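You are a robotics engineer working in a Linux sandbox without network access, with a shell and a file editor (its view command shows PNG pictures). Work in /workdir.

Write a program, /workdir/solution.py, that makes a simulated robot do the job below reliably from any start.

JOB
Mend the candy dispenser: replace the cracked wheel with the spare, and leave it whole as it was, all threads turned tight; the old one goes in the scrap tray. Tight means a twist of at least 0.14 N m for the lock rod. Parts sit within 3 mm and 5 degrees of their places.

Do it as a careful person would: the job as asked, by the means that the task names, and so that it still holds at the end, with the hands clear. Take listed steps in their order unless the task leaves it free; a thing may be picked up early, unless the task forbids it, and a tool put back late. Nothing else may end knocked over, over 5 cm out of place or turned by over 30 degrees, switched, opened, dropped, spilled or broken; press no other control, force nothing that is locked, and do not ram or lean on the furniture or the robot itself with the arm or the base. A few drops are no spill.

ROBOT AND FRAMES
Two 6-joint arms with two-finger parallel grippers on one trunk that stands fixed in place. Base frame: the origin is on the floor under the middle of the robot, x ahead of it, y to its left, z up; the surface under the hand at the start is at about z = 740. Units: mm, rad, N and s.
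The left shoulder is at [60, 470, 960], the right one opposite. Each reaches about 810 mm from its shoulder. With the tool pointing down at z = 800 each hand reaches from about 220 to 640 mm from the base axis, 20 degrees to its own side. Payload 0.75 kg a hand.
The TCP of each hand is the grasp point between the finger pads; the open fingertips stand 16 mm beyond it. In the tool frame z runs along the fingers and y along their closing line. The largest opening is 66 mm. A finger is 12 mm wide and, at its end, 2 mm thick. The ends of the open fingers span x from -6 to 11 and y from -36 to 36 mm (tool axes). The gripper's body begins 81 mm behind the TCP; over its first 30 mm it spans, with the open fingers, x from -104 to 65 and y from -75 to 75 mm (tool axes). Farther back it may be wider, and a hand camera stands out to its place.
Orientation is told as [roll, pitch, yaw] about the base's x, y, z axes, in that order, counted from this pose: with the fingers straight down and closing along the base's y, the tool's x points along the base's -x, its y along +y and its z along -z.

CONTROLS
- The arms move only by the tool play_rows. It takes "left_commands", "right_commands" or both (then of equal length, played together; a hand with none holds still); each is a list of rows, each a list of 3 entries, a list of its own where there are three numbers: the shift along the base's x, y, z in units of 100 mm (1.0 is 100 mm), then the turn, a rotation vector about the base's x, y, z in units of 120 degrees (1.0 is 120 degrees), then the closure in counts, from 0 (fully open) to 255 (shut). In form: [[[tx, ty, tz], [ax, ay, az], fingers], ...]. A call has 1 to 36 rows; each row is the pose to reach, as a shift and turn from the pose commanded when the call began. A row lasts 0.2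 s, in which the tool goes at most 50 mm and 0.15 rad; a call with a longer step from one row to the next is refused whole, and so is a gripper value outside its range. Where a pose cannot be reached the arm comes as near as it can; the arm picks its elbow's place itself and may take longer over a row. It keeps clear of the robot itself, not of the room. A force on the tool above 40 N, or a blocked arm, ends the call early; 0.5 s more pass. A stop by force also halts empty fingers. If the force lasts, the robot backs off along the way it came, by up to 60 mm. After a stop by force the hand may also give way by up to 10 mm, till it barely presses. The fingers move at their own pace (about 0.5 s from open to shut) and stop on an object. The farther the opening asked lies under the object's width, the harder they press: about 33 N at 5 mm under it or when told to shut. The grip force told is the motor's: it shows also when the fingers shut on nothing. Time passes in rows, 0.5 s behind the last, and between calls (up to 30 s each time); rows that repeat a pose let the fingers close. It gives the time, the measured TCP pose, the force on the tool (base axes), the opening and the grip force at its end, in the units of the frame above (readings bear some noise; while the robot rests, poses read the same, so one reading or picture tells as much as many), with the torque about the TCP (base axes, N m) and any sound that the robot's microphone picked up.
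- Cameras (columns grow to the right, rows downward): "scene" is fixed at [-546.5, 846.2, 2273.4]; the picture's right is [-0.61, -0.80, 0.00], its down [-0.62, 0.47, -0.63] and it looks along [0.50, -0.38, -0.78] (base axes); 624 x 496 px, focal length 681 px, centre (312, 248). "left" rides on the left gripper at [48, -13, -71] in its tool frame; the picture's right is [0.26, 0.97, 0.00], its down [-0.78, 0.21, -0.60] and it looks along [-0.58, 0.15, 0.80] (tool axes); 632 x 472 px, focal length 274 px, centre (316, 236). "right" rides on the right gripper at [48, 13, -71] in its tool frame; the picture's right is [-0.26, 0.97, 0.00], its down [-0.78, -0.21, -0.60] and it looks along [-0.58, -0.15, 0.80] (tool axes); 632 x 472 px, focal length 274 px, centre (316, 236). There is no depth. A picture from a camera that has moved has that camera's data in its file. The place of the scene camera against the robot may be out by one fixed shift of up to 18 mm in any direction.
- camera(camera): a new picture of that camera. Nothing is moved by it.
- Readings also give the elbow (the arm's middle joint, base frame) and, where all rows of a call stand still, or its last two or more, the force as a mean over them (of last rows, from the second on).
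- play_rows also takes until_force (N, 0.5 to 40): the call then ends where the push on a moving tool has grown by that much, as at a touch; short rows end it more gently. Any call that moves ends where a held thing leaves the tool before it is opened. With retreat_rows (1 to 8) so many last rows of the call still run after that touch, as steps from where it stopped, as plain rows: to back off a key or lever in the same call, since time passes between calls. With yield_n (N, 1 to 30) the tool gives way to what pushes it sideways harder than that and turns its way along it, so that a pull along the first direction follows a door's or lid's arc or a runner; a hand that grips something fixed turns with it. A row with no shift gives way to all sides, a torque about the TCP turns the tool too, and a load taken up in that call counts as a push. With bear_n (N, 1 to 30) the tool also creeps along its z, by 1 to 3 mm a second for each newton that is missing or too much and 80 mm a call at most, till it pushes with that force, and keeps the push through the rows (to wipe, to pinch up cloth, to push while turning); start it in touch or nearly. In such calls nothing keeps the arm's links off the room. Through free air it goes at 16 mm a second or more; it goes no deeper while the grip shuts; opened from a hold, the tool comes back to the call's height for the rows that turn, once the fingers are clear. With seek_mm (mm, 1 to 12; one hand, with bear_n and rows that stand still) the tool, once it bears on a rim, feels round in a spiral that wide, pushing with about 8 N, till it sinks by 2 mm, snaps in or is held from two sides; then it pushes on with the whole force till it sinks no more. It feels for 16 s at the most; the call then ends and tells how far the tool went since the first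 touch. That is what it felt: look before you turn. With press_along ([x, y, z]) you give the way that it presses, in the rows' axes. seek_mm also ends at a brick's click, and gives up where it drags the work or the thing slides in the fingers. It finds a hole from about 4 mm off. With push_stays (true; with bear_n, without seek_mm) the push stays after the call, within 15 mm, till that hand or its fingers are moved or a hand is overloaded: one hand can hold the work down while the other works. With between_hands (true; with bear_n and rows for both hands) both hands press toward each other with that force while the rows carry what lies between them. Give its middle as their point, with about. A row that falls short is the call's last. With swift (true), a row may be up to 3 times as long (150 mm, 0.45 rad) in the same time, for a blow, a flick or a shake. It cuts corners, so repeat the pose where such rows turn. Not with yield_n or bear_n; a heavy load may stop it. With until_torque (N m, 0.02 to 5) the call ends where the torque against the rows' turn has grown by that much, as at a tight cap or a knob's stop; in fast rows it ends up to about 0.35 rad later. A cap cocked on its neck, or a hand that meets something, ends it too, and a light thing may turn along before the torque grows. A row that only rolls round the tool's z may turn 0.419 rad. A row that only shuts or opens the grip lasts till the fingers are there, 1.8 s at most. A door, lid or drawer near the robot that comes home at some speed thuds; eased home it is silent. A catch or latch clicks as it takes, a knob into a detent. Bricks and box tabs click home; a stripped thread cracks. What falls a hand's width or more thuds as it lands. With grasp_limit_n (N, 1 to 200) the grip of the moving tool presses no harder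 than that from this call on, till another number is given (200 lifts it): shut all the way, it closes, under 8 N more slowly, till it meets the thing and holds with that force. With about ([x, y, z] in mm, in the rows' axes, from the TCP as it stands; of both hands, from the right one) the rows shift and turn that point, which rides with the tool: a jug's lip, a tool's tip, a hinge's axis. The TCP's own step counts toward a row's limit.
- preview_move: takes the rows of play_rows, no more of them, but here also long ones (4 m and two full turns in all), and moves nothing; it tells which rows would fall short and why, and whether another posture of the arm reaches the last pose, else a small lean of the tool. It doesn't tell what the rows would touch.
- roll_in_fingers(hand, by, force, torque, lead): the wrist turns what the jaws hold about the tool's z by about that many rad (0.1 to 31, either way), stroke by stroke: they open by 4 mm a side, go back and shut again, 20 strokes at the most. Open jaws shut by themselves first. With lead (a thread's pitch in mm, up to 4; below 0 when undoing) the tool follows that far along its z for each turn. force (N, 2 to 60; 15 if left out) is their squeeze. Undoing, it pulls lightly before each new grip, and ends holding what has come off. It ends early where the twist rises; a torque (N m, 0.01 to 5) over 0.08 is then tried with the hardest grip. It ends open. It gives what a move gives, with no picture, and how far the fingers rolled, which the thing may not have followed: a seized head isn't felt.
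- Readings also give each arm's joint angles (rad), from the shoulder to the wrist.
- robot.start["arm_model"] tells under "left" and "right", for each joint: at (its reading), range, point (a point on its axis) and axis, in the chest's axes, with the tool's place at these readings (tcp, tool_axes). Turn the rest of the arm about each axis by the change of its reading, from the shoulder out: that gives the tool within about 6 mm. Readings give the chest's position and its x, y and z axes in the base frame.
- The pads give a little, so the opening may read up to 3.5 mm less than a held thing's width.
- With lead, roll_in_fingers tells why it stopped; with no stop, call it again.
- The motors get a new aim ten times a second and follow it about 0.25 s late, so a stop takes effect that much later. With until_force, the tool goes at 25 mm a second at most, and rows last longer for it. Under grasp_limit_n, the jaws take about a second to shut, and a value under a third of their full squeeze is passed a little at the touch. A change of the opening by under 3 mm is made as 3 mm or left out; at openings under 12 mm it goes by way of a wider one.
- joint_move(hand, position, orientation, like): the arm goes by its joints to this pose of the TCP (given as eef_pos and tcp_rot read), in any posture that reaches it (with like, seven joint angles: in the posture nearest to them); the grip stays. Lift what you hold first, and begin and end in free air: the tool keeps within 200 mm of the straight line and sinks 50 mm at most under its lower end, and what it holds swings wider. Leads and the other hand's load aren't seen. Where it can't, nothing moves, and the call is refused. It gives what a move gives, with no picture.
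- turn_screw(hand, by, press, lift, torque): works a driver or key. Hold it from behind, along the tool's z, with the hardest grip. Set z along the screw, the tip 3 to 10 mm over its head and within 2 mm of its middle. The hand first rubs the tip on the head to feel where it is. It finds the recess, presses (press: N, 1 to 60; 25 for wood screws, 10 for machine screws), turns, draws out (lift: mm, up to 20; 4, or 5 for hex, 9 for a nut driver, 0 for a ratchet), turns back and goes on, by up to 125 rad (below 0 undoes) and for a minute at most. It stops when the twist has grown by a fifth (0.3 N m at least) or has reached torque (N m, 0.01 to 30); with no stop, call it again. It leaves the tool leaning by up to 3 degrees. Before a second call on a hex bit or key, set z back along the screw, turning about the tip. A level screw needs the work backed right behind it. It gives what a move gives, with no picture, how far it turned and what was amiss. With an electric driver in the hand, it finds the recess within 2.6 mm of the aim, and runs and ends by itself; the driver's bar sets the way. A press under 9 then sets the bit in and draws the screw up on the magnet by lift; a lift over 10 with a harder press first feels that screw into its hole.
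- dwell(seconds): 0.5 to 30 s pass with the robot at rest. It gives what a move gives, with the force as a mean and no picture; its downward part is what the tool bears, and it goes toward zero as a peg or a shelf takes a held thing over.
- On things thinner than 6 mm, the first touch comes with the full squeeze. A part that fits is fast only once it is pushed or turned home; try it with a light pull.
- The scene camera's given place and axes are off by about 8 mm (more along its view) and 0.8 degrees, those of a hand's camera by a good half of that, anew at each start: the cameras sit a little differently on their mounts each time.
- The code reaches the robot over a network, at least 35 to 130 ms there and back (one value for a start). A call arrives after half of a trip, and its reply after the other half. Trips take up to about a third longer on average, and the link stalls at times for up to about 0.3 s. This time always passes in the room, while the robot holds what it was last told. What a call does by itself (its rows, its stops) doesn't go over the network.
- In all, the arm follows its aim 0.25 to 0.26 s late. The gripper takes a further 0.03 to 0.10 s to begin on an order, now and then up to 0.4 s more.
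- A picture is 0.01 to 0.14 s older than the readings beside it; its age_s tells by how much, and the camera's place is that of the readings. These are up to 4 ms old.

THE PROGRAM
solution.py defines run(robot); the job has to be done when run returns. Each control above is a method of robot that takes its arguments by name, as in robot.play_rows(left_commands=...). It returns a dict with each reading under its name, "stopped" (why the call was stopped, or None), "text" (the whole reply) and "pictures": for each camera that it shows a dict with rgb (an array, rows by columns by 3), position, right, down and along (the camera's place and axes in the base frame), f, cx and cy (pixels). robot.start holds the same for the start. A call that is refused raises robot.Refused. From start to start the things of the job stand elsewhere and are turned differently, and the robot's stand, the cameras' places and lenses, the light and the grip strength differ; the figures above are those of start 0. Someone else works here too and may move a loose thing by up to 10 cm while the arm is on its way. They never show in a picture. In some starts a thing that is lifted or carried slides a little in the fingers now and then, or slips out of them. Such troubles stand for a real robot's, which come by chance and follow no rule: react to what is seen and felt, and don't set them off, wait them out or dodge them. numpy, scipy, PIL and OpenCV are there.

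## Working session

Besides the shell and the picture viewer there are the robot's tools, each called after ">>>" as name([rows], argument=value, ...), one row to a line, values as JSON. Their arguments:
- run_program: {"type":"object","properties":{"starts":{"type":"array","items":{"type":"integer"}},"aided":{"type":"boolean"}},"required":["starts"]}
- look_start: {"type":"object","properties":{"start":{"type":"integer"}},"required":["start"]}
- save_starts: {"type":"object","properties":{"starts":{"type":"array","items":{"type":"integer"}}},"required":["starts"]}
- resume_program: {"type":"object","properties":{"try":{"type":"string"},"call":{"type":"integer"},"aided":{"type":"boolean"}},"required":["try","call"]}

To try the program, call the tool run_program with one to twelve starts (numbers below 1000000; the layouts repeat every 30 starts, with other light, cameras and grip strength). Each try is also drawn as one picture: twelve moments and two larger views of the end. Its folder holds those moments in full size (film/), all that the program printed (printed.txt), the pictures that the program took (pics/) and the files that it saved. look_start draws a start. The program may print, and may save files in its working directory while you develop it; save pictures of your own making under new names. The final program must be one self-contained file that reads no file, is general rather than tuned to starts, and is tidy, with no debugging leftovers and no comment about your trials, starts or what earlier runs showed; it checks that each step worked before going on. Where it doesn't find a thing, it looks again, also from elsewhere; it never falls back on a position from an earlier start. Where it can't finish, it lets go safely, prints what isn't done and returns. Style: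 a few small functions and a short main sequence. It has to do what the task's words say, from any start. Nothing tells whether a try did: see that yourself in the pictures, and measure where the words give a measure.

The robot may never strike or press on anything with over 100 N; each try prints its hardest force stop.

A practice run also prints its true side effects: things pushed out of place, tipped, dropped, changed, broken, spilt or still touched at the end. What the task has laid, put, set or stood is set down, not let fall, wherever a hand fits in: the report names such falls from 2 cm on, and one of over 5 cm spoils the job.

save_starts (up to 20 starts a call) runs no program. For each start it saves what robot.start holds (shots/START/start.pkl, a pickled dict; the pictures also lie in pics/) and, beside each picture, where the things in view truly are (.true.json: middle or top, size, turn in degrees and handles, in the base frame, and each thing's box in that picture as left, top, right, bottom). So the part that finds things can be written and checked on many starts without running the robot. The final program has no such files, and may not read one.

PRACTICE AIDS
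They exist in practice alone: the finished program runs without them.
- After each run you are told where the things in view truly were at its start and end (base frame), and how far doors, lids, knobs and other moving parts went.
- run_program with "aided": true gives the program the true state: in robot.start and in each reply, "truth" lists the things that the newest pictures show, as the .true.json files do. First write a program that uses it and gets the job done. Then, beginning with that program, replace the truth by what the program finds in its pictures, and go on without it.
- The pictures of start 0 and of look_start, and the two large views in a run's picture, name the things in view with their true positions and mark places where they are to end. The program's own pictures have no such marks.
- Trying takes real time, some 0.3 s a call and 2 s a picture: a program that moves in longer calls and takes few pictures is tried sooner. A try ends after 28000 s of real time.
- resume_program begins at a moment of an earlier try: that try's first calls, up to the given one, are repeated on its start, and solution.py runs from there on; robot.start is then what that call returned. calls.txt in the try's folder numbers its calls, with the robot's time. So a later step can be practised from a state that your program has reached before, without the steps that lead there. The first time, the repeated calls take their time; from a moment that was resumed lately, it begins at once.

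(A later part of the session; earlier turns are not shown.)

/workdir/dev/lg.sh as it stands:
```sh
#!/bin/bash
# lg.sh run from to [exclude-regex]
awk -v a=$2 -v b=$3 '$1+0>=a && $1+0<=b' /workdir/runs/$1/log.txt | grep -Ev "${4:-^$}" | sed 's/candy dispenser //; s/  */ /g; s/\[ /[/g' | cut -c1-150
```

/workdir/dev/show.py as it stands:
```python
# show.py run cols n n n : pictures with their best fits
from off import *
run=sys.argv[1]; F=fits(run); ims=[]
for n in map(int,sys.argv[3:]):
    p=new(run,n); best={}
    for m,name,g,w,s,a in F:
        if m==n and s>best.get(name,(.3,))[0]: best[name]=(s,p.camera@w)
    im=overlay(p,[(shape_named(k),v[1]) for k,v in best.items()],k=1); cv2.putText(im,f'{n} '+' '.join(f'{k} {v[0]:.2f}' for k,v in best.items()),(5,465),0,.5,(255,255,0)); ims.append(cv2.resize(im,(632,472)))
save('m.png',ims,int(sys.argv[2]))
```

```bash
cd /workdir/dev; ./lg.sh 029_start4 118 128 'TRUE (base|lid|lock|globe)' | sed 's/ err.*//'; grep -c STOPPED ../runs/029_start4/log.txt;  ./lg.sh 029_start13 124 131 'TRUE (base|lid|lock|globe)' | sed 's/ err.*//'; python3 show.py 029_start4 2 23 24
```

```text
119 282.2 go 31 [381.8 -20.4 868.8][-0.4 -0.1]y54.8 miss [-3. 0.7 -2.2]
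120 282.2 PIC 22 right [381.8 -20.4 868.8][-0.4 -0.1]y54.8
120 282.2 fit WHEEL_RED (0.79 [416.8 9.6 742.4][-0.6 -0.7]y51.1) d [-2.6 0.5 2.4] c0.86
120 282.2 plan right cracked wheel <24> 
120 282.2 plan -> ([-0.4 0. 26.4][16.9 0. ]y0.0 [491.4 -209.5 744. ][0. 0.]y24.7)
120 282.2 pick right cracked wheel [-0.4 0. 26.4][16.9 0. ]y0.0 
121 286.2 go 10 [411.1 -2.9 797.1][10.8 13.3]y50.9 miss [2.4 -2.3 -0. ]
122 286.2 PIC 23 right [411.1 -2.9 797.1][10.8 13.3]y50.9
122 286.2 fit WHEEL_RED (0.90 [415.5 7.4 740.7][0.1 0. ]y51.2) d [0.5 0.2 0.7] c0.76
123 287.8 jaws 41.3 41.0 [411.2 -2.8 796.5][10.8 13.1]y51.0
124 290.2 go 6 [415.5 6.7 766.3][10.7 13.1]y50.9 miss [-0.3 -1. -0.3]
125 291.5 TRUE cracked wheel [413. 9. 751. -68. 0.]
125 291.5 jaws 0 22.0 [415.7 6.7 766.5][10.7 13. ]y51.0
125 291.5 fetch -> [491.4 -209.5 744. ][0. 0.]y24.7
125 291.5 locate right scrap tray 
126 295.9 TRUE cracked wheel [398. -115. 857. -87. 17.]
126 295.9 go 13 [403.1 -114.6 873.3][-0.2 0.2]y30.8 miss [0.2 1. 0.3]
127 295.9 PIC 24 right [403.1 -114.6 873.3][-0.2 0.2]y30.8
127 295.9 fit WHEEL_RED (0.80 [397.7 -117.8 847.6][14.5 8.4]y32.2) d [0.6 -0.5 -0.2] c0.54
127 295.9 fit TRAY (0.89 [486.3 -207.7 739.9][0. 0.]y-64.7) d [-8.9 14.4 -0.1] c0.56
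127 295.9 survey (scrap tray) 
128 303.1 TRUE cracked wheel [415. -437. 1053. -118. 17.]
128 303.1 go 26 [419.5 -439.5 1070.9][-0.1 -0.2]y0.3 miss [-0.5 0.5 0.9]
0
124 284.2 PIC 22 right [364.9 -18.4 872.5][0.1 0.2]y55.9
124 284.2 fit WHEEL_RED (0.82 [381.6 0.9 740.4][-0.7 0.1]y20.6) d [-2.3 1.4 0.4] c0.91
124 284.2 plan right cracked wheel <24> 
124 284.2 plan -> ([2.9 0.8 26. ][0. 0.]y15.0 [485.5 -287.9 744. ][0. 0.]y12.0)
124 284.2 pick right cracked wheel [2.9 0.8 26. ][0. 0.]y15.0 
125 288.2 go 11 [381.5 4.1 799.5][0.5 0.2]y36.2 miss [0.5 0.8 1.4]
126 288.2 PIC 23 right [381.5 4.1 799.5][0.5 0.2]y36.2
126 288.2 fit WHEEL_RED (0.87 [378.1 1.8 740.4][-0.2 0.4]y20.8) d [-0.7 0.3 0.4] c0.82
127 289.9 jaws 41.3 41.0 [381.4 5.1 799. ][0.5 0.5]y36.4
128 292.6 go 7 [380.7 5. 766.1][0.1 0.2]y35.8 miss [0.6 0.4 -0. ]
129 294.0 TRUE cracked wheel [386. -1. 751. -99. 0.]
129 294.0 jaws 0 22.8 [380.2 4.5 766.5][0.1 0.1]y35.8
129 294.0 fetch -> [485.5 -287.9 744. ][0. 0.]y12.0
129 294.0 locate right scrap tray 
130 298.8 TRUE cracked wheel [408. -180. 856. -110. 0.]
130 298.8 go 17 [404.2 -174.7 870.8][-0.2 -0.2]y24.3 miss [-2.2 1.4 -2.2]
131 298.8 PIC 24 right [404.2 -174.7 870.8][-0.2 -0.2]y24.3
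131 298.8 fit WHEEL_RED (0.80 [400.8 -176.4 844.7][-0.1 0.3]y9.1) d [-0.5 -0.4 0.3] c0.54
131 298.8 fit TRAY (0.97 [482.8 -279.1 740. ][0. 0.]y28.5) d [1.4 8. -0. ] c0.55
131 298.8 survey (scrap tray) 
```

View /workdir/dev/m.png

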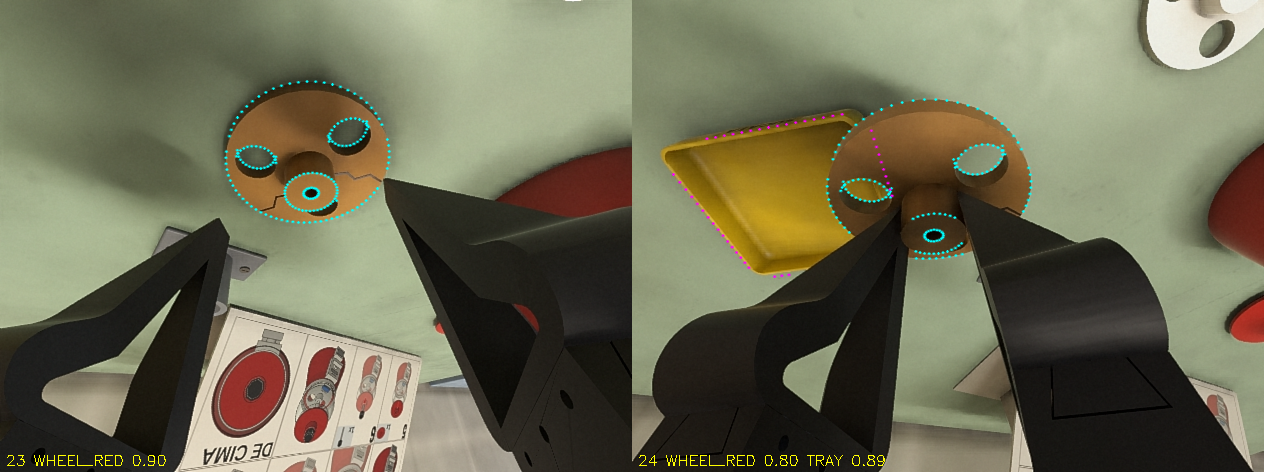

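```bash
cd /workdir && wc -l src/*.py && cat src/a_*.py src/b_*.py
```

```text
   77 src/a_head.py
  218 src/b_vision.py
   35 src/c_shapes.py
  194 src/d_arm.py
   86 src/e_parts.py
  151 src/f_bench.py
  292 src/g_steps.py
 1053 total
"""Mend the candy dispenser: swap its cracked wheel for the spare and close it up again.

The left hand undoes the lock rod and sets the lid (with the rod standing in it), the globe and
the brush disc aside. The cracked wheel goes to the scrap tray, the spare onto the post, the
other parts go back as they were, and the rod is turned tight. Parts are found by fitting their
edges to the pictures of the hand cameras. Lengths are in mm, angles in rad, poses are 4x4.
"""
from dataclasses import dataclass
from math import pi, radians
from operator import itemgetter

import cv2
import numpy as np
from numpy.linalg import inv, norm
from scipy import ndimage
from scipy.optimize import least_squares
from scipy.spatial.transform import Rotation

TABLE = 740.0


class Trouble(Exception):
    """A step did not work out."""


# ---------------------------------------------------------------- geometry

def pose(position=(0, 0, 0), turn=(0, 0, 0)):
    """A pose, or a stack of poses, from positions and rotation vectors."""
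    position, turn = np.broadcast_arrays(position, turn)
    result = np.tile(np.eye(4), (turn.size // 3, 1, 1))
    result[:, :3, :3] = Rotation.from_rotvec(turn.reshape(-1, 3).astype(float)).as_matrix()
    result[:, :3, 3] = position.reshape(-1, 3)
    return result.reshape(turn.shape[:-1] + (4, 4))


def up(height):
    return pose(np.multiply.outer(height, (0, 0, 1)))


def spin(angle):
    return pose(turn=np.multiply.outer(angle, (0, 0, 1)))


def pitch(angle):
    return pose(turn=np.multiply.outer(angle, (0, 1, 0)))


def turn_of(frame):
    return Rotation.from_matrix(frame[:3, :3]).as_rotvec()


def yaw_of(frame):
    return np.arctan2(frame[1, 0], frame[0, 0])


def tilt_of(frame):
    return np.arccos(np.clip(frame[2, 2], -1, 1))


def level(frame):
    return pose(frame[:3, 3]) @ spin(yaw_of(frame))


def apart(first, second):
    """The level distance between two poses."""
    return norm(first[..., :2, 3] - second[..., :2, 3], axis=-1)


def moved(frame, points):
    """Rows of points, taken through a pose or a stack of poses."""
    return np.asarray(points) @ np.swapaxes(frame[..., :3, :3], -1, -2) + frame[..., None, :3, 3]


DOWN = pitch(pi)


# ---------------------------------------------------------------- seeing

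EDGE = np.dtype([("at", float, 3), ("along", float, 3), ("tint", float, 3),
                 ("side", float), ("rounding", float)])
NEAR, FAR = 1, -1

# How the colour on the inner side of an edge tends to differ from that on its outer side.
PLAIN, RED, BLUE, WHITE, GREY, YELLOW, BRIGHT, GLASS = np.array([
    [0, 0, 0], [1, -1, 0], [-1, 0, 1], [0, 0, 1], [1, -2, 1], [1, 0, -1], [0, 1, 0], [-2, 0, 0]])


def ring(radius, height, tint, count, side=0, middle=(0, 0), rounding=0):
    """Points on a level circle; with a side, only its near or far half shows as an edge."""
    angle = np.arange(count) * 2 * pi / count
    edges = np.zeros(count, EDGE)
    edges["at"] = radius * np.c_[np.cos(angle), np.sin(angle), 0 * angle] + (*middle, height)
    edges["along"] = np.c_[-np.sin(angle), np.cos(angle), 0 * angle]
    edges["tint"], edges["side"], edges["rounding"] = tint, side, rounding
    return edges


def line(start, end, tint, count, side=0):
    span = np.subtract(end, start)
    edges = np.zeros(count, EDGE)
    edges["at"] = start + np.outer(np.linspace(.12, .88, count), span)
    edges["along"], edges["tint"], edges["side"] = span / norm(span), tint, side
    return edges


def polygon(corners, height, tint, count, side=0):
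    corners = [(*corner, height) for corner in corners]
    return np.concatenate([line(start, end, tint, count, side)
                           for start, end in zip(corners, corners[1:] + corners[:1])])


def around(radius, *degrees):
    return [(radius * np.cos(angle), radius * np.sin(angle)) for angle in np.radians(degrees)]


def outward(edges):
    return np.cross(edges["along"], (0, 0, 1))


def sample(image, pixels):
    rows = np.clip(pixels, -9, 9999).reshape(-1, pixels.shape[-2], 2).astype(np.float32)
    values = np.concatenate([cv2.remap(image, rows[first:first + 30000], None, cv2.INTER_LINEAR)
                             for first in range(0, len(rows), 30000)])
    return values.reshape(pixels.shape[:-1] + image.shape[2:])


class Picture:
    """A picture, with a mask of where it is clear of the fingers and of what they hold."""

    def __init__(self, data, arm=None):
        self.rgb = cv2.GaussianBlur(np.float32(data["rgb"]), (0, 0), .8)
        self.focal, self.centre = data["f"], np.array([data["cx"], data["cy"]]) - .5
        axes = np.transpose([data["right"], data["down"], data["along"]])
        self.given = pose(data["position"], turn_of(axes))
        self.clear = np.zeros(self.rgb.shape[:2], np.float32)
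        self.clear[4:-4, 4:-4] = 1
        self.arm, self.joints = arm, arm.joints if arm else None

    @property
    def camera(self):
        return self.arm.true_pose(self.joints) @ self.arm.mount if self.arm else self.given

    def project(self, points):
        return points[..., :2] / np.maximum(points[..., 2:], 1) * self.focal + self.centre

    def shows(self, pixels):
        return sample(self.clear, pixels) > .5

    def hide(self, points):
        hull = cv2.convexHull(self.project(points).clip(-5000, 5000).astype(np.int32))
        cv2.fillConvexPoly(self.clear, hull, 0)
        cv2.polylines(self.clear, [hull], True, 0, 7)

    def contrast(self, seen, edges, gap):
        """From -1 to 1 for each pose: whether the colours differ across the edges as they should."""
        inner, outer = (self.project(moved(seen, edges["at"] + shift * outward(edges)))
                        for shift in (-gap, gap))
        change = ((sample(self.rgb, inner) - sample(self.rgb, outer)) * edges["tint"]).sum(-1)
        shown = self.shows(inner) & self.shows(outer)
        return (np.tanh(change / 25) * shown).sum(-1) / np.maximum(shown.sum(-1), .6 * len(edges))

    def edges_near(self, pixels, normals, tint, reach):
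        """How far along each normal the likeliest edge lies, and how much it counts."""
        steps = np.arange(-reach - .5, reach + .6, .5)
        probes = pixels[:, None] + steps[:, None] * normals[:, None]
        change = (sample(self.rgb, probes + .8 * normals[:, None])
                  - sample(self.rgb, probes - .8 * normals[:, None]))
        any_change = norm(change, axis=-1) * np.where(tint.any(1), .15, .6)[:, None]
        strength = np.maximum((change * tint[:, None]).sum(-1), any_change)
        before, here, after = strength[:, :-2], strength[:, 1:-1], strength[:, 2:]
        score = here * (here >= before) * (here > after) * np.exp(-.5 * (steps[1:-1] / reach) ** 2)
        best = np.arange(len(pixels)), score.argmax(1)
        fraction = (before - after)[best] / np.minimum((before - 2 * here + after)[best], -1e-6)
        return (steps[1:-1][best[1]] + .25 * np.clip(fraction, -1, 1),
                np.minimum(here[best] / 15, 1) * (score[best] > 3))


@dataclass
class Shape:
    """A thing's edges about the middle of its foot; the outline is what it is searched by."""
    outline: np.ndarray
    details: tuple = ()
    solids: tuple = ()          # upright cylinders (radius, foot, top) that hide edges
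    period: float = 0           # the turn after which it looks the same; 0 if it is round
    gap: float = 4              # how far in and out of the outline the search compares colours
    contrast: float = .55       # what it has to find there at the least

    @property
    def edges(self):
        return np.concatenate([self.outline, *self.details])

    @property
    def middle(self):
        return self.outline["at"][:, 2].mean()

    def nudge(self, change):
        """A shift and a turn about the outline's middle, as a pose."""
        return pose(change[..., :3] + (0, 0, self.middle), change[..., 3:]) @ up(-self.middle)

    def in_sight(self, eye):
        """The edges that show from a point; on a rounded wall, where the view grazes it."""
        edges = self.edges
        out, rounding = outward(edges), edges["rounding"][:, None]
        core = edges["at"] - rounding * out
        across, above = ((eye - core) * out).sum(1, keepdims=True), (eye - core)[:, 2:]
        graze = np.arctan2(above, across) - np.arccos(
            np.minimum(rounding / np.hypot(across, above), 1))
        edges["at"] = core + rounding * (np.cos(graze) * out + np.sin(graze) * (0, 0, 1))
        keep = (edges["side"] * across[:, 0] >= 0) & (np.abs(graze * rounding)[:, 0] < 20)
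        at, ray = edges["at"], eye - edges["at"]
        for radius, foot, top in self.solids:
            enter, leave = np.sort([(foot - at[:, 2]) / ray[:, 2], (top - at[:, 2]) / ray[:, 2]], 0)
            nearest = -(at * ray)[:, :2].sum(1) / ((ray * ray)[:, :2].sum(1) + 1e-9)
            passes = at + np.clip(nearest, np.maximum(enter, 0), leave)[:, None] * ray
            keep &= (leave < .003) | (norm(passes[:, :2], axis=1) > radius + 1)
        return edges[keep]


def fit_from(picture, shape, guess, spread, change, reaches):
    """Draw a shape onto the picture's edges; gives the share of them that it meets, and its pose."""
    start = inv(picture.camera) @ guess
    for reach in reaches:
        seen = start @ shape.nudge(change)
        edges = shape.in_sight(inv(seen)[:3, 3])
        edges = edges[picture.shows(picture.project(moved(seen, edges["at"])))]
        if len(edges) < .2 * len(shape.edges):
            return 0.0, guess
        pixels = picture.project(moved(seen, edges["at"]))
        tangents = picture.project(moved(seen, edges["at"] + .05 * edges["along"])) - pixels
        normals = tangents[:, ::-1] * (1, -1) / (norm(tangents, axis=1)[:, None] + 1e-12)
        offsets, weights = picture.edges_near(pixels, normals, edges["tint"], reach)
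        shifted = picture.project(moved(start @ shape.nudge(change + 1e-4 * np.eye(6)), edges["at"]))
        slopes = ((shifted - pixels) * normals).sum(-1) / 1e-4
        step = np.zeros(6)
        for _ in range(5):
            trusted = slopes * weights / ((reach / 2) ** 2 + 4 * (offsets - step @ slopes) ** 2)
            step = np.linalg.solve(trusted @ slopes.T + np.diag(spread ** -2),
                                   trusted @ offsets - change / spread ** 2)
        change += step
    share = np.mean((np.abs(offsets - step @ slopes) < 1) & (weights > 0))
    return share, guess @ shape.nudge(change)


def fit(picture, shape, guess, shift, lift, tilt, reaches=(10, 7, 5, 3, 2, 2)):
    """The best of several fits that start round a guess, which may be off by about so much."""
    spread = np.array([shift, shift, lift, tilt, tilt, .2 if shape.period else 1e-4])
    best = 0.0, guess
    for change in np.r_[np.zeros((1, 6)), np.random.default_rng(0).normal(0, .6, (15, 6))] * spread:
        best = max(best, fit_from(picture, shape, guess, spread, change, reaches), key=itemgetter(0))
        if best[0] > .88:
            break
    return best


def candidates(picture, shape, near, span):
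    """The likeliest poses of a shape within a span of a pose, at the same height."""
    steps = np.arange(-span, span + 1, 5)
    grid = pose(np.stack(np.meshgrid(steps, steps, 0), -1)[:, :, 0]) @ near
    seen, score = inv(picture.camera) @ grid, np.zeros(grid.shape[:2])
    in_view = picture.shows(picture.project(moved(seen, shape.outline["at"][::24]))).any(-1)
    if in_view.any():
        score[in_view] = picture.contrast(seen[in_view], shape.outline[::5], shape.gap)
    score = ndimage.gaussian_filter(score, shape.gap / 6)
    peaks = (score == ndimage.maximum_filter(score, 7)) & (score > .15)
    return grid[peaks][np.argsort(-score[peaks])[:3]]


def best_turn(picture, shape, guess):
    turned = guess @ spin(np.linspace(-.5, .5, 61) * shape.period)
    return turned[picture.contrast(inv(picture.camera) @ turned, shape.edges, shape.gap / 2).argmax()]


def bare_table(picture, points):
    """Where a picture has the hue that most of these points on the table show."""
    rgb = cv2.blur(picture.rgb, (5, 5)) + 1
    hue = np.log(rgb[..., ::2] / rgb[..., 1:2])
    pixels = picture.project(moved(inv(picture.camera), points))
    usual = np.median(sample(hue, pixels)[picture.shows(pixels)], 0)
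    return picture.clear * (rgb[..., 1] > 60) * (norm((hue - usual) / (.06, .08), axis=-1) < 1)


def finger_edges(width):
    corners = np.array([[[15.6, 16.9, -18.3], [8.2, 2.1, 17.3]], [[7.1, 0, 17.1], [-2.1, 0, 17.1]],
                        [[-.2, -.4, 20.6], [-22.6, 5.7, -42.6]]]) + (0, width / 2, 0)
    return np.concatenate([line(*(ends * (1, side, 1))[::side], -BRIGHT, count)
                           for side in (1, -1) for ends, count in zip(corners, (25, 10, 25))])


def finger_hulls(width):
    hull = np.array([[-2, 0, 17.5], [8.5, 0, 17.5], [8.5, 2.5, 17.5], [19, 25, -36], [20, 5, -36],
                     [24, 25, -66], [24, 7, -66], [-28, 25, -66], [-28, 7.5, -60]])
    return [(hull + (0, width / 2, 0)) * (1, side, 1) for side in (1, -1)]
```

```bash
cd /workdir && cat src/c_*.py src/d_*.py
```

```text
# ---------------------------------------------------------------- the parts' shapes

def wheel_shape(tint):
    pockets = [ring(9.1, height, -tint, 30, side, middle)
               for middle in around(25.5, 0, 120, 240) for height, side in ((7, NEAR), (0, FAR))]
    return Shape(np.r_[ring(39, 0, tint, 72, NEAR), ring(39, 7, tint, 72, FAR)],
                 (ring(12, 22, PLAIN, 40), ring(3.45, 22, -BRIGHT, 20), *pockets),
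                 ((12, 7, 22),), 2 * pi / 3)


def disc_shape(tint):
    block = [(-14.6, -39.7), (14.6, -39.7), (14.6, -29.9), (-14.6, -29.9)]
    holes = [ring(12.2, 3, -tint, 30, middle=middle) for middle in around(28, 34.4, 145.6)]
    return Shape(ring(46, 3, tint, 96),
                 (ring(12, 18, PLAIN, 40), polygon(block, 7.6, BLUE, 8, FAR),
                  polygon(block, 3, BLUE, 8, NEAR), *holes),
                 ((12, 3, 18),), 2 * pi, contrast=.4)


OCTAGON = around(16.7, *range(0, 360, 45))
OBLONG = [(-70, -60), (70, -60), (70, 60), (-70, 60)]

KNOB = Shape(np.r_[polygon(OCTAGON, 0, -RED, 6, NEAR), polygon(OCTAGON, 15, -RED, 6, FAR)],
             period=pi / 4)
LID = Shape(np.r_[ring(55, 6, RED, 96, NEAR), ring(55, 8.2, RED, 96, FAR)],
            (ring(19, 28, PLAIN, 40, NEAR), ring(19, 14, PLAIN, 40, NEAR)))
GLOBE = Shape(np.r_[ring(63.2, 41.4, GLASS, 96, NEAR, rounding=52), ring(51.7, 84, GLASS, 96),
                    ring(50.9, 1.4, -GLASS, 72)],
              (ring(60.2, 41.4, GLASS, 96, NEAR, rounding=52), ring(47.8, 84, -GLASS, 96, NEAR)),
              contrast=.15)
BASE = Shape(ring(52.7, 101.3, RED, 96), (ring(57.5, 103.8, PLAIN, 96),))
TRAY = Shape(np.r_[polygon(OBLONG, 0, YELLOW, 16, NEAR), polygon(OBLONG, 26, YELLOW, 16, FAR)],
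             period=pi, gap=22, contrast=.75)


# ---------------------------------------------------------------- moving

OPEN = 66.0
LIKELY_ERROR = np.r_[np.radians([.01, .8, 1, 3, 3, 4]), 5]


class Arm:
    """One arm, steered by its joints so that their friction and reading errors can be made up for.

    The joints are swing, shoulder, elbow, forearm roll, wrist bend and twist about the tool's z.
    """

    def __init__(self, robot, name):
        self.robot, self.name = robot, name
        model = robot.start["arm_model"][name]
        knots = np.array([model["point"][joint] for joint in (1, 3, 5)] + [model["tcp"]])
        self.shoulder = knots[0] + robot.start["chest position"]
        self.upper, self.fore, self.hand = norm(np.diff(knots, axis=0), axis=1)
        self.error = np.zeros(7)            # of the six joint readings, and of the height
        self.lessons = []                   # the latest sightings, from which these are reckoned
        self.trim = np.zeros((2, 6))        # what experience adds to the friction model
        self.read(robot.start)
        self.aim, self.closure, self.held = self.joints, 0, None
        self.mount = self.camera_mount(Picture(robot.start["pictures"][name]))

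    def camera_mount(self, picture):
        """Where the camera really sits on the hand, from how it shows the fingers."""
        _, tool = fit_from(picture, Shape(finger_edges(self.width)), self.tool,
                           np.repeat([4, .005], 3), np.zeros(6), (35, 25, 16, 10, 6, 3, 2, 2))
        return inv(tool) @ picture.camera

    def forward(self, joints):
        swing, shoulder, elbow, roll, bend, twist = np.moveaxis(joints, -1, 0)
        return (pose(self.shoulder) @ spin(swing) @ pitch(shoulder) @ up(self.upper) @ pitch(elbow)
                @ up(self.fore) @ spin(roll) @ pitch(bend) @ spin(twist) @ up(self.hand))

    def inverse(self, tool):
        x, y, z = np.moveaxis(tool[..., :3, 3] - self.hand * tool[..., :3, 2] - self.shoulder, -1, 0)
        swing = np.arctan2(y, x)
        elbow = np.arccos(np.clip((x * x + y * y + z * z - self.upper ** 2 - self.fore ** 2)
                                  / (2 * self.upper * self.fore), -1, 1))
        shoulder = np.arctan2(np.hypot(x, y), z) - np.arctan2(
            self.fore * np.sin(elbow), self.upper + self.fore * np.cos(elbow))
        wrist = pitch(-shoulder - elbow) @ spin(-swing) @ tool
        return np.stack([swing, shoulder, elbow, np.arctan2(wrist[..., 1, 2], wrist[..., 0, 2]),
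                         np.arccos(np.clip(wrist[..., 2, 2], -1, 1)),
                         np.arctan2(wrist[..., 2, 1], -wrist[..., 2, 0])], -1)

    def true_pose(self, joints, error=None):
        error = self.error if error is None else error
        return up(error[6]) @ self.forward(joints + error[:6])

    def joints_for(self, tool):
        return self.inverse(up(-self.error[6]) @ tool) - self.error[:6]

    def reaches(self, tool):
        _, _, elbow, roll, bend, twist = np.moveaxis(self.joints_for(tool), -1, 0)
        return ((.3 < elbow) & (elbow < 2.6) & (np.abs(roll) < 1.6)
                & (.25 < bend) & (bend < 2.15) & (np.abs(twist) < 2.85))

    def drawn_in(self, tool):
        """A pose, shifted level toward the shoulder as far as the arm falls short of it."""
        wrist = tool[..., :3, 3] - self.hand * tool[..., :3, 2] - self.shoulder - (0, 0, self.error[6])
        reach = np.sqrt((self.upper + self.fore - 6) ** 2 - wrist[..., 2:] ** 2)
        return pose(wrist * (1, 1, 0) * np.minimum(reach / norm(wrist[..., :2], axis=-1)[..., None] - 1, 0)) @ tool

    def facing(self, position):
        """A level pose at a position, with its x away from the shoulder."""
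        x, y, _ = position - self.shoulder
        return pose(position) @ spin(np.arctan2(y, x))

    @property
    def tool(self):
        return self.true_pose(self.joints)

    def read(self, reply):
        turn = Rotation.from_euler("xyz", reply[self.name + "_tcp_rot"]).as_rotvec()
        self.joints = self.inverse(pose(reply[self.name + "_eef_pos"], turn) @ DOWN)
        self.width = reply[self.name + "_width"]
        self.torque = reply[self.name + "_wrist_torque"][2]

    def learn(self, name, from_tool, height):
        """Refine the reading errors: things seen stand level, at their heights, and mostly stay put."""
        self.lessons = self.lessons[-11:] + [(name, self.joints, from_tool, height)]
        names, joints, from_tools, heights = map(np.array, zip(*sorted(self.lessons, key=itemgetter(0))))
        things = self.true_pose(joints) @ from_tools
        same = (names[1:] == names[:-1]) & (apart(things[1:], things[:-1]) < 45)
        noise = .5 + (norm(from_tools[:, :3, 3:], axis=1) / 220) ** 2

        def misfit(error):
            things = self.true_pose(joints, error) @ from_tools
            stance = np.c_[things[:, 2, :2] * 150, things[:, 2, 3] - heights] / noise
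            drift = np.diff(things[:, :2, 3], axis=0) / (1 + noise[1:] + noise[:-1])
            return np.r_[error / LIKELY_ERROR, stance.ravel(), drift[same].ravel()]
        self.error = least_squares(misfit, self.error + 1e-3, loss="soft_l1", x_scale=LIKELY_ERROR, ftol=1e-4).x

    def slack(self, joints):
        """The aims between which friction holds each joint still at these angles."""
        far = norm(self.forward(joints)[:2, 3] - self.shoulder[:2]) - 400
        return joints + self.trim + 1e-3 * np.array([[-2.3, -38 - .09 * far, -13.5, -2.5, -4, -4.5],
                                                     [2.3, -2 - .025 * far, 2, 2.5, 4, 4.5]])

    def send(self, aims, **options):
        """Play rows of joint aims; tell why they were stopped, if they were."""
        for first in range(0, len(aims), 36):
            start, targets = self.forward(self.aim), self.forward(np.array(aims[first:first + 36]))
            turns = np.array([turn_of(target @ inv(start)) for target in targets])
            turns *= norm(turns, axis=1).max() > .009
            rows = [[((target - start)[:3, 3] / 100).tolist(), (turn / radians(120)).tolist(),
                     self.closure] for target, turn in zip(targets, turns)]
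            reply = self.robot.play_rows(**{self.name + "_commands": rows}, **options)
            self.read(reply)
            self.aim = self.inverse(pose(targets[-1, :3, 3], turn_of(pose(turn=turns[-1]) @ start)))
            if reply["stopped"]:
                self.aim = self.joints
                return reply["stopped"]
        return None

    def follow(self, path, touching=False):
        """Go along tool poses, leading each joint by its friction in the way it has to move."""
        aims, passed, way = [self.aim], self.joints, np.zeros(6)
        for joints in self.joints_for(self.drawn_in(np.array(path))):
            moving = np.abs(joints - passed) > np.array([.5, 1.5, 1, 1, 1.5, 1]) * 1e-3
            way = np.where(moving, np.sign(joints - passed), way)
            aim = np.clip(aims[-1] + way * moving * pi, *self.slack(joints))
            if np.abs(aim - aims[-1] - joints + passed).max() > .012:
                aims += self.rows_between(aims[-1], aim - joints + passed)
            aims += self.rows_between(aims[-1], aim)
            passed = np.where(moving, joints, passed)
        free = (np.abs(joints - self.joints) > .005) & (not touching)
        stopped = self.send(aims[1:] + [aim, aim])
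        if stopped:
            raise Trouble(stopped)
        self.trim += np.array([way < 0, way > 0]) * free * .5 * np.clip(joints - self.joints, -.006, .006)
        self.trim = np.clip(self.trim, -.012, .012)

    def rows_between(self, first, last):
        start, end = self.forward(first), self.forward(last)
        count = int(max(norm((end - start)[:3, 3]) / 46, norm(turn_of(end @ inv(start))) / .14)) + 1
        return list(np.linspace(first, last, count + 1)[1:])

    def move(self, goal, stride=15, touching=False):
        self.follow(straight(self.tool, goal, stride), touching)

    def swing(self, start, goal):
        """The way to a far pose that turns the joints evenly and changes height evenly."""
        first, last = self.joints_for(self.drawn_in(np.array([start, goal])))
        change = np.abs(last - first)
        parts = easing(max(np.hypot(change[0] * 500, change[2] * 220) / 35, change[5] / .13))
        path = self.true_pose(first + np.outer(parts, last - first))
        path[:, 2, 3] = start[2, 3] + parts * (goal - start)[2, 3]
        return path

    def jump(self, goal):
        """Let the robot find its own way to a pose in free air; its aim is then known exactly."""
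        self.aim = self.joints_for(goal)
        target = self.forward(self.aim)
        angles = Rotation.from_rotvec(turn_of(target @ DOWN)).as_euler("xyz")
        self.read(self.robot.joint_move(hand=self.name, position=target[:3, 3].tolist(),
                                        orientation=angles.tolist()))

    def jaws(self, width, relax=True):
        """Open to a width, or grip with 0; relaxed, the arm then pushes no way at all."""
        self.closure = round(255 * (1 - width / OPEN))
        self.send([self.slack(self.joints).mean(0) if relax else self.aim] * 4)

    def twist(self, angle, stride=.4, sink=0, **options):
        """Turn about the tool's z, clockwise from above if the angle is positive, and sink along it."""
        parts = np.r_[np.linspace(0, 1, int(abs(angle) / stride) + 2)[1:], 1]
        return self.send(self.inverse(self.forward(self.aim) @ up(parts * sink) @ spin(parts * angle)), **options)

    def picture(self):
        picture = Picture(self.robot.camera(camera=self.name)["pictures"][self.name], self)
        for hull in finger_hulls(self.width):
            picture.hide(moved(inv(self.mount), hull))
        return picture


def easing(rows):
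    """The parts of a way done after each row, slowing down at the end."""
    count = max(int(np.ceil(rows)), 1)
    return np.r_[1:count, count - .4, count - .12, count] / count




def straight(start, goal, stride):
    """The straight way between two poses, so many mm to a row."""
    shift, turn = (goal - start)[:3, 3], turn_of(goal @ inv(start))
    turn *= norm(turn) > .012
    return [pose(start[:3, 3] + part * shift, turn_of(pose(turn=part * turn) @ start))
            for part in easing(max(norm(shift) / stride, norm(turn) / .09))]
```

```bash
cd /workdir && cat src/e_*.py src/f_*.py
```

```text
# ---------------------------------------------------------------- the things on the table

PADS = pose((3, 0, 11))         # the middle of the fingertips' pads in the tool frame
WELL_SEEN = .68                 # the share of its edges that a thing has to show


@dataclass(eq=False)
class Part:
    name: str
    shapes: tuple               # how it looks on the table and, if otherwise, in the dispenser
    radius: float
    top: float                  # its height when it stands on the table
    seat: float = 0             # the height of its foot in the dispenser
    entry: float = 0            # how far above its seat it first meets the dispenser
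    hold: tuple = (0, 0, 0)     # where the pads take it
    width: float = 0            # the opening that the fingers read there
    hang: float = 0             # how far the rod hangs under it when it is lifted
    floor: float = 0            # how high its foot stands now
    sighting: tuple = None      # the arm that saw it last, its joints, and the pose from its tool
    first_seen: tuple = None    # the same from before it was taken out

    @property
    def shape(self):
        return self.shapes[-self.seated]

    @property
    def pose(self):
        return pose_of(self.sighting)

    @property
    def upright(self):
        """Its pose if it stands level at the height where it belongs."""
        return self.over(self.pose @ up(self.shape.middle))

    def over(self, where):
        return pose((*where[:2, 3], TABLE + self.floor)) @ spin(yaw_of(self.pose) if self.sighting else 0)

    @property
    def seated(self):
        return bool(self.floor == self.seat > 0)

    @property
    def hover(self):
        """From its grip, back to where the fingers are clear above it."""
        return up(self.hold[2] - self.top - 25)

    def grips(self, leans):
        turns = spin(np.radians(np.arange(0, 360, 15)))[:, None]
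        return (turns @ pose(self.hold) @ pitch(-np.array(leans)) @ DOWN @ inv(PADS)).reshape(-1, 4, 4)

    def note(self, arm, where):
        self.sighting = arm, arm.joints, inv(arm.tool) @ where


def pose_of(sighting):
    arm, joints, from_tool = sighting
    return arm.true_pose(joints) @ from_tool


def look_for(picture, part, near, span):
    """Search a picture for a thing that stands level; a full view also teaches the arm its errors."""
    shape, arm = part.shape, picture.arm
    for guess in candidates(picture, shape, near, span):
        share, found = fit(picture, shape, best_turn(picture, shape, guess), shape.gap,
                           *((1.5, .005) if arm.held else (4, .03)))
        seen = inv(picture.camera) @ found
        if share > WELL_SEEN and picture.contrast(seen, shape.outline, shape.gap) > shape.contrast:
            part.note(arm, found)
            if not arm.held and picture.shows(picture.project(moved(seen, shape.outline["at"]))).mean() > .8:
                arm.learn(part.name, part.sighting[2] @ up(shape.middle), TABLE + part.floor + shape.middle)
            return True
    return False


def look_at_held(arm):
    """Measure how a part sits in the fingers; gives the picture with that part masked."""
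    picture, part = arm.picture(), arm.held
    if part:
        expected = arm.tool @ part.sighting[2]
        share, found = fit(picture, part.shape, expected, 3, 3, .05)
        part.note(arm, found if share > .6 else expected)
        if part.shape is not GLOBE:
            picture.hide(moved(inv(picture.camera) @ part.pose, part.shape.outline["at"]))
    return picture


# ---------------------------------------------------------------- the bench

CELL, HIGH = 10, 1070
CELLS = np.stack(np.meshgrid(np.arange(0, 900, CELL), np.arange(-900, 900, CELL), TABLE,
                             indexing="ij"), -1)[:, :, 0]
LOOKOUTS = [(230, 470), (420, 440), (420, 200), (230, 160), (230, 470)]
UNDERSIDE = np.array([(x, y, -81) for x in (-104, -50, 10, 65) for y in (-75, -25, 25, 75)]
                     + [(x, y, z) for x, z in ((65, -56), (85, -76), (3, 17)) for y in (-30, 0, 30)])


class Bench:
    """The two arms, the things between them and the room that these leave."""

    def __init__(self, robot):
        self.arms = [Arm(robot, "left"), Arm(robot, "right")]
        self.lid = Part("lid", [LID], 55, 100, 172, 6, (0, 0, 23), 36.7, hang=54, floor=172)
        self.globe = Part("globe", [GLOBE], 63, 84, 94, 10, (0, 50.3, 78.5), 3.2, floor=94)
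        self.disc = Part("brush disc", [disc_shape(GREY), disc_shape(BRIGHT)], 46, 18, 94, 30, (0, 0, 11), 21.3, floor=94)
        self.cracked = Part("cracked wheel", [wheel_shape(RED), wheel_shape(BRIGHT)], 39, 22, 70, 54, (0, 0, 15), 21.3, floor=70)
        self.spare = Part("spare wheel", [wheel_shape(WHITE)], 39, 22, 70, 54, (0, 0, 15), 21.3)
        self.base = Part("dispenser", [BASE], 75, 124)
        self.tray = Part("scrap tray", [TRAY], 90, 26)
        self.parts = [self.lid, self.globe, self.disc, self.cracked, self.spare, self.base, self.tray]
        self.others = np.zeros(CELLS.shape[:2])     # how high other things may stand on each cell
        self.busy = None                            # the arm that is away from its rest
        for arm in self.arms:
            arm.jump(self.lookouts(arm)[0])

    def lookouts(self, arm):
        return [pose((x, y * np.sign(arm.shoulder[1]), HIGH)) @ DOWN for x, y in LOOKOUTS]

    def nearest_arm(self, where):
        return min(self.arms, key=lambda arm: norm(where[:3, 3] - arm.shoulder))

    @property
    def worker(self):
        return self.nearest_arm(self.base.pose)

    @property
    def marker(self):
        """The plainest part that the dispenser shows from above."""
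        return next((part for part in (self.lid, self.disc) if part.seated), self.base)

    def standing(self):
        """Each thing that is known to stand somewhere, with each cell's distance from its side."""
        for part in self.parts:
            where = self.base if part.seated else part
            if where.sighting and all(part is not arm.held for arm in self.arms):
                yield part, norm((CELLS - where.pose[:3, 3])[..., :2], axis=-1) - part.radius

    def survey(self, sought):
        """Look the table over from above: find things, and map what stands in the way."""
        pictures, found = [], set()
        for arm in self.arms[::-1]:
            for lookout in self.lookouts(arm)[1:]:
                self.travel(arm, lookout)
                pictures.append(look_at_held(arm))
                found |= {part for part in sought if self.look(pictures[-1], part, lookout, 400)}
        self.others = np.full(CELLS.shape[:2], 275.0)
        for picture in pictures:
            table = bare_table(picture, CELLS[22:60, 55:150])
            for height in range(0, 275, 25):
                seen = sample(table, picture.project(moved(inv(picture.camera) @ up(height), CELLS)))
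                self.others[(seen > .5) & (self.others > height)] = height
        self.others = ndimage.median_filter(self.others, 3)
        for _, distance in self.standing():
            self.others[distance < 25] = 0
        self.others[CELLS[..., 0] < 160] = 100      # the robot's own plate
        return found

    def heights(self, without=None):
        heights = self.others
        for part, distance in self.standing():
            if part is not without:
                top = part.floor + part.top - part.hang * part.seated
                heights = np.maximum(heights, top * (distance < 0))
        return heights

    def overlap(self, tools, points, without=None):
        """How deep, in all, points that ride on the tool dip into what stands on the table."""
        heights, at = ndimage.maximum_filter(self.heights(without), 3), moved(tools, points)
        cells = np.clip(np.rint((at - CELLS[0, 0])[..., :2] / CELL), 0, np.subtract(heights.shape, 1)).astype(int)
        top = heights[cells[..., 0], cells[..., 1]]
        return (np.clip(TABLE + top + 12 - at[..., 2], 0, 30) * (top > 0)).sum(-1)

    def effort(self, arm, tools, part):
        """How awkward it is for an arm to hold a part at each of these tool poses."""
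        effort, within = np.full(tools.shape[:-2], np.inf), arm.reaches(tools)
        _, _, elbow, roll, _, twist = arm.joints_for(tools[within]).T
        effort[within] = (twist ** 2 + 4 * roll ** 2 + 10 * np.maximum(.6 - elbow, 0)
                          + 20 * (1 + tools[within][:, 2, 2]) + self.overlap(tools[within], UNDERSIDE, part) / 5)
        return effort

    def travel(self, arm, goal):
        """Take a hand to a pose in free air: up, across as low as is safe, and down."""
        if self.busy not in (None, arm):
            self.travel(self.busy, self.lookouts(self.busy)[0])
        self.busy, start, points, part = arm, arm.tool, UNDERSIDE, arm.held
        if norm((goal - start)[:3] * (100, 100, 100, 1)) < 8:
            return
        if part:
            below = np.r_[ring(part.radius, 0, PLAIN, 12)["at"], [(0, 0, -part.hang)]]
            points = np.r_[points, moved(part.sighting[2], below)]
        for height in np.r_[max(start[2, 3], goal[2, 3]):HIGH:10, HIGH]:
            first, last = (up(height - end[2, 3]) @ end for end in (start, goal))
            across = arm.swing(first, last)
            if not self.overlap(across, points).any():
                break
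        arm.follow(straight(start, first, 20) * bool(height > start[2, 3] + 1) + list(across)
                   + straight(last, goal, 20) * bool(height > goal[2, 3] + 1))

    def look(self, picture, part, near=None, span=130):
        """Find a thing in a picture; a part in the dispenser is sought where that stands."""
        if not part.seated and part is not self.base:
            return look_for(picture, part, part.upright if near is None else part.over(near), span)
        marker = self.marker
        if not look_for(picture, marker, marker.over(self.base.upright if near is None else near), span):
            return False
        self.base.note(picture.arm, marker.upright @ up(-marker.floor))
        if part in (marker, self.base):
            return True
        guess = best_turn(picture, part.shape, part.over(self.base.upright))
        share, found = fit(picture, part.shape, guess, .7, 1, .005, (5, 3, 2, 2))
        part.note(picture.arm, found)
        return share > .5

    def locate(self, arm, part):
        """Bring the camera over a thing and find it, if need be by looking everywhere."""
        for _ in range(3):
            x, y, _ = (self.base if part.seated else part).pose[:3, 3]
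            over = arm.facing((x, y, TABLE + min(part.floor + part.top / 2 + 120, 290)))
            view = over @ pose((-25, 0, 0))
            if arm.held:
                side = np.sign((inv(over) @ arm.tool)[1, 3])
                view = view @ pose((0, side * (2.5 * arm.held.radius + 30), 110 * (arm.held is self.lid)))
            self.travel(arm, view @ DOWN)
            if not arm.held and arm.closure:
                arm.jaws(OPEN)
            if self.look(look_at_held(arm), part):
                if apart(part.pose, over) < 30:
                    return
            elif not self.survey([part]):
                break
        raise Trouble(f"the {part.name} is not to be seen")

    def free_spots(self, part):
        """Places on the table with room for a part, and how cramped each one is."""
        room = ndimage.distance_transform_edt(self.heights(part) == 0)[::2, ::2] * CELL - part.radius
        return CELLS[::2, ::2][room > 20], np.maximum(70 - room[room > 20], 0) / 10
```

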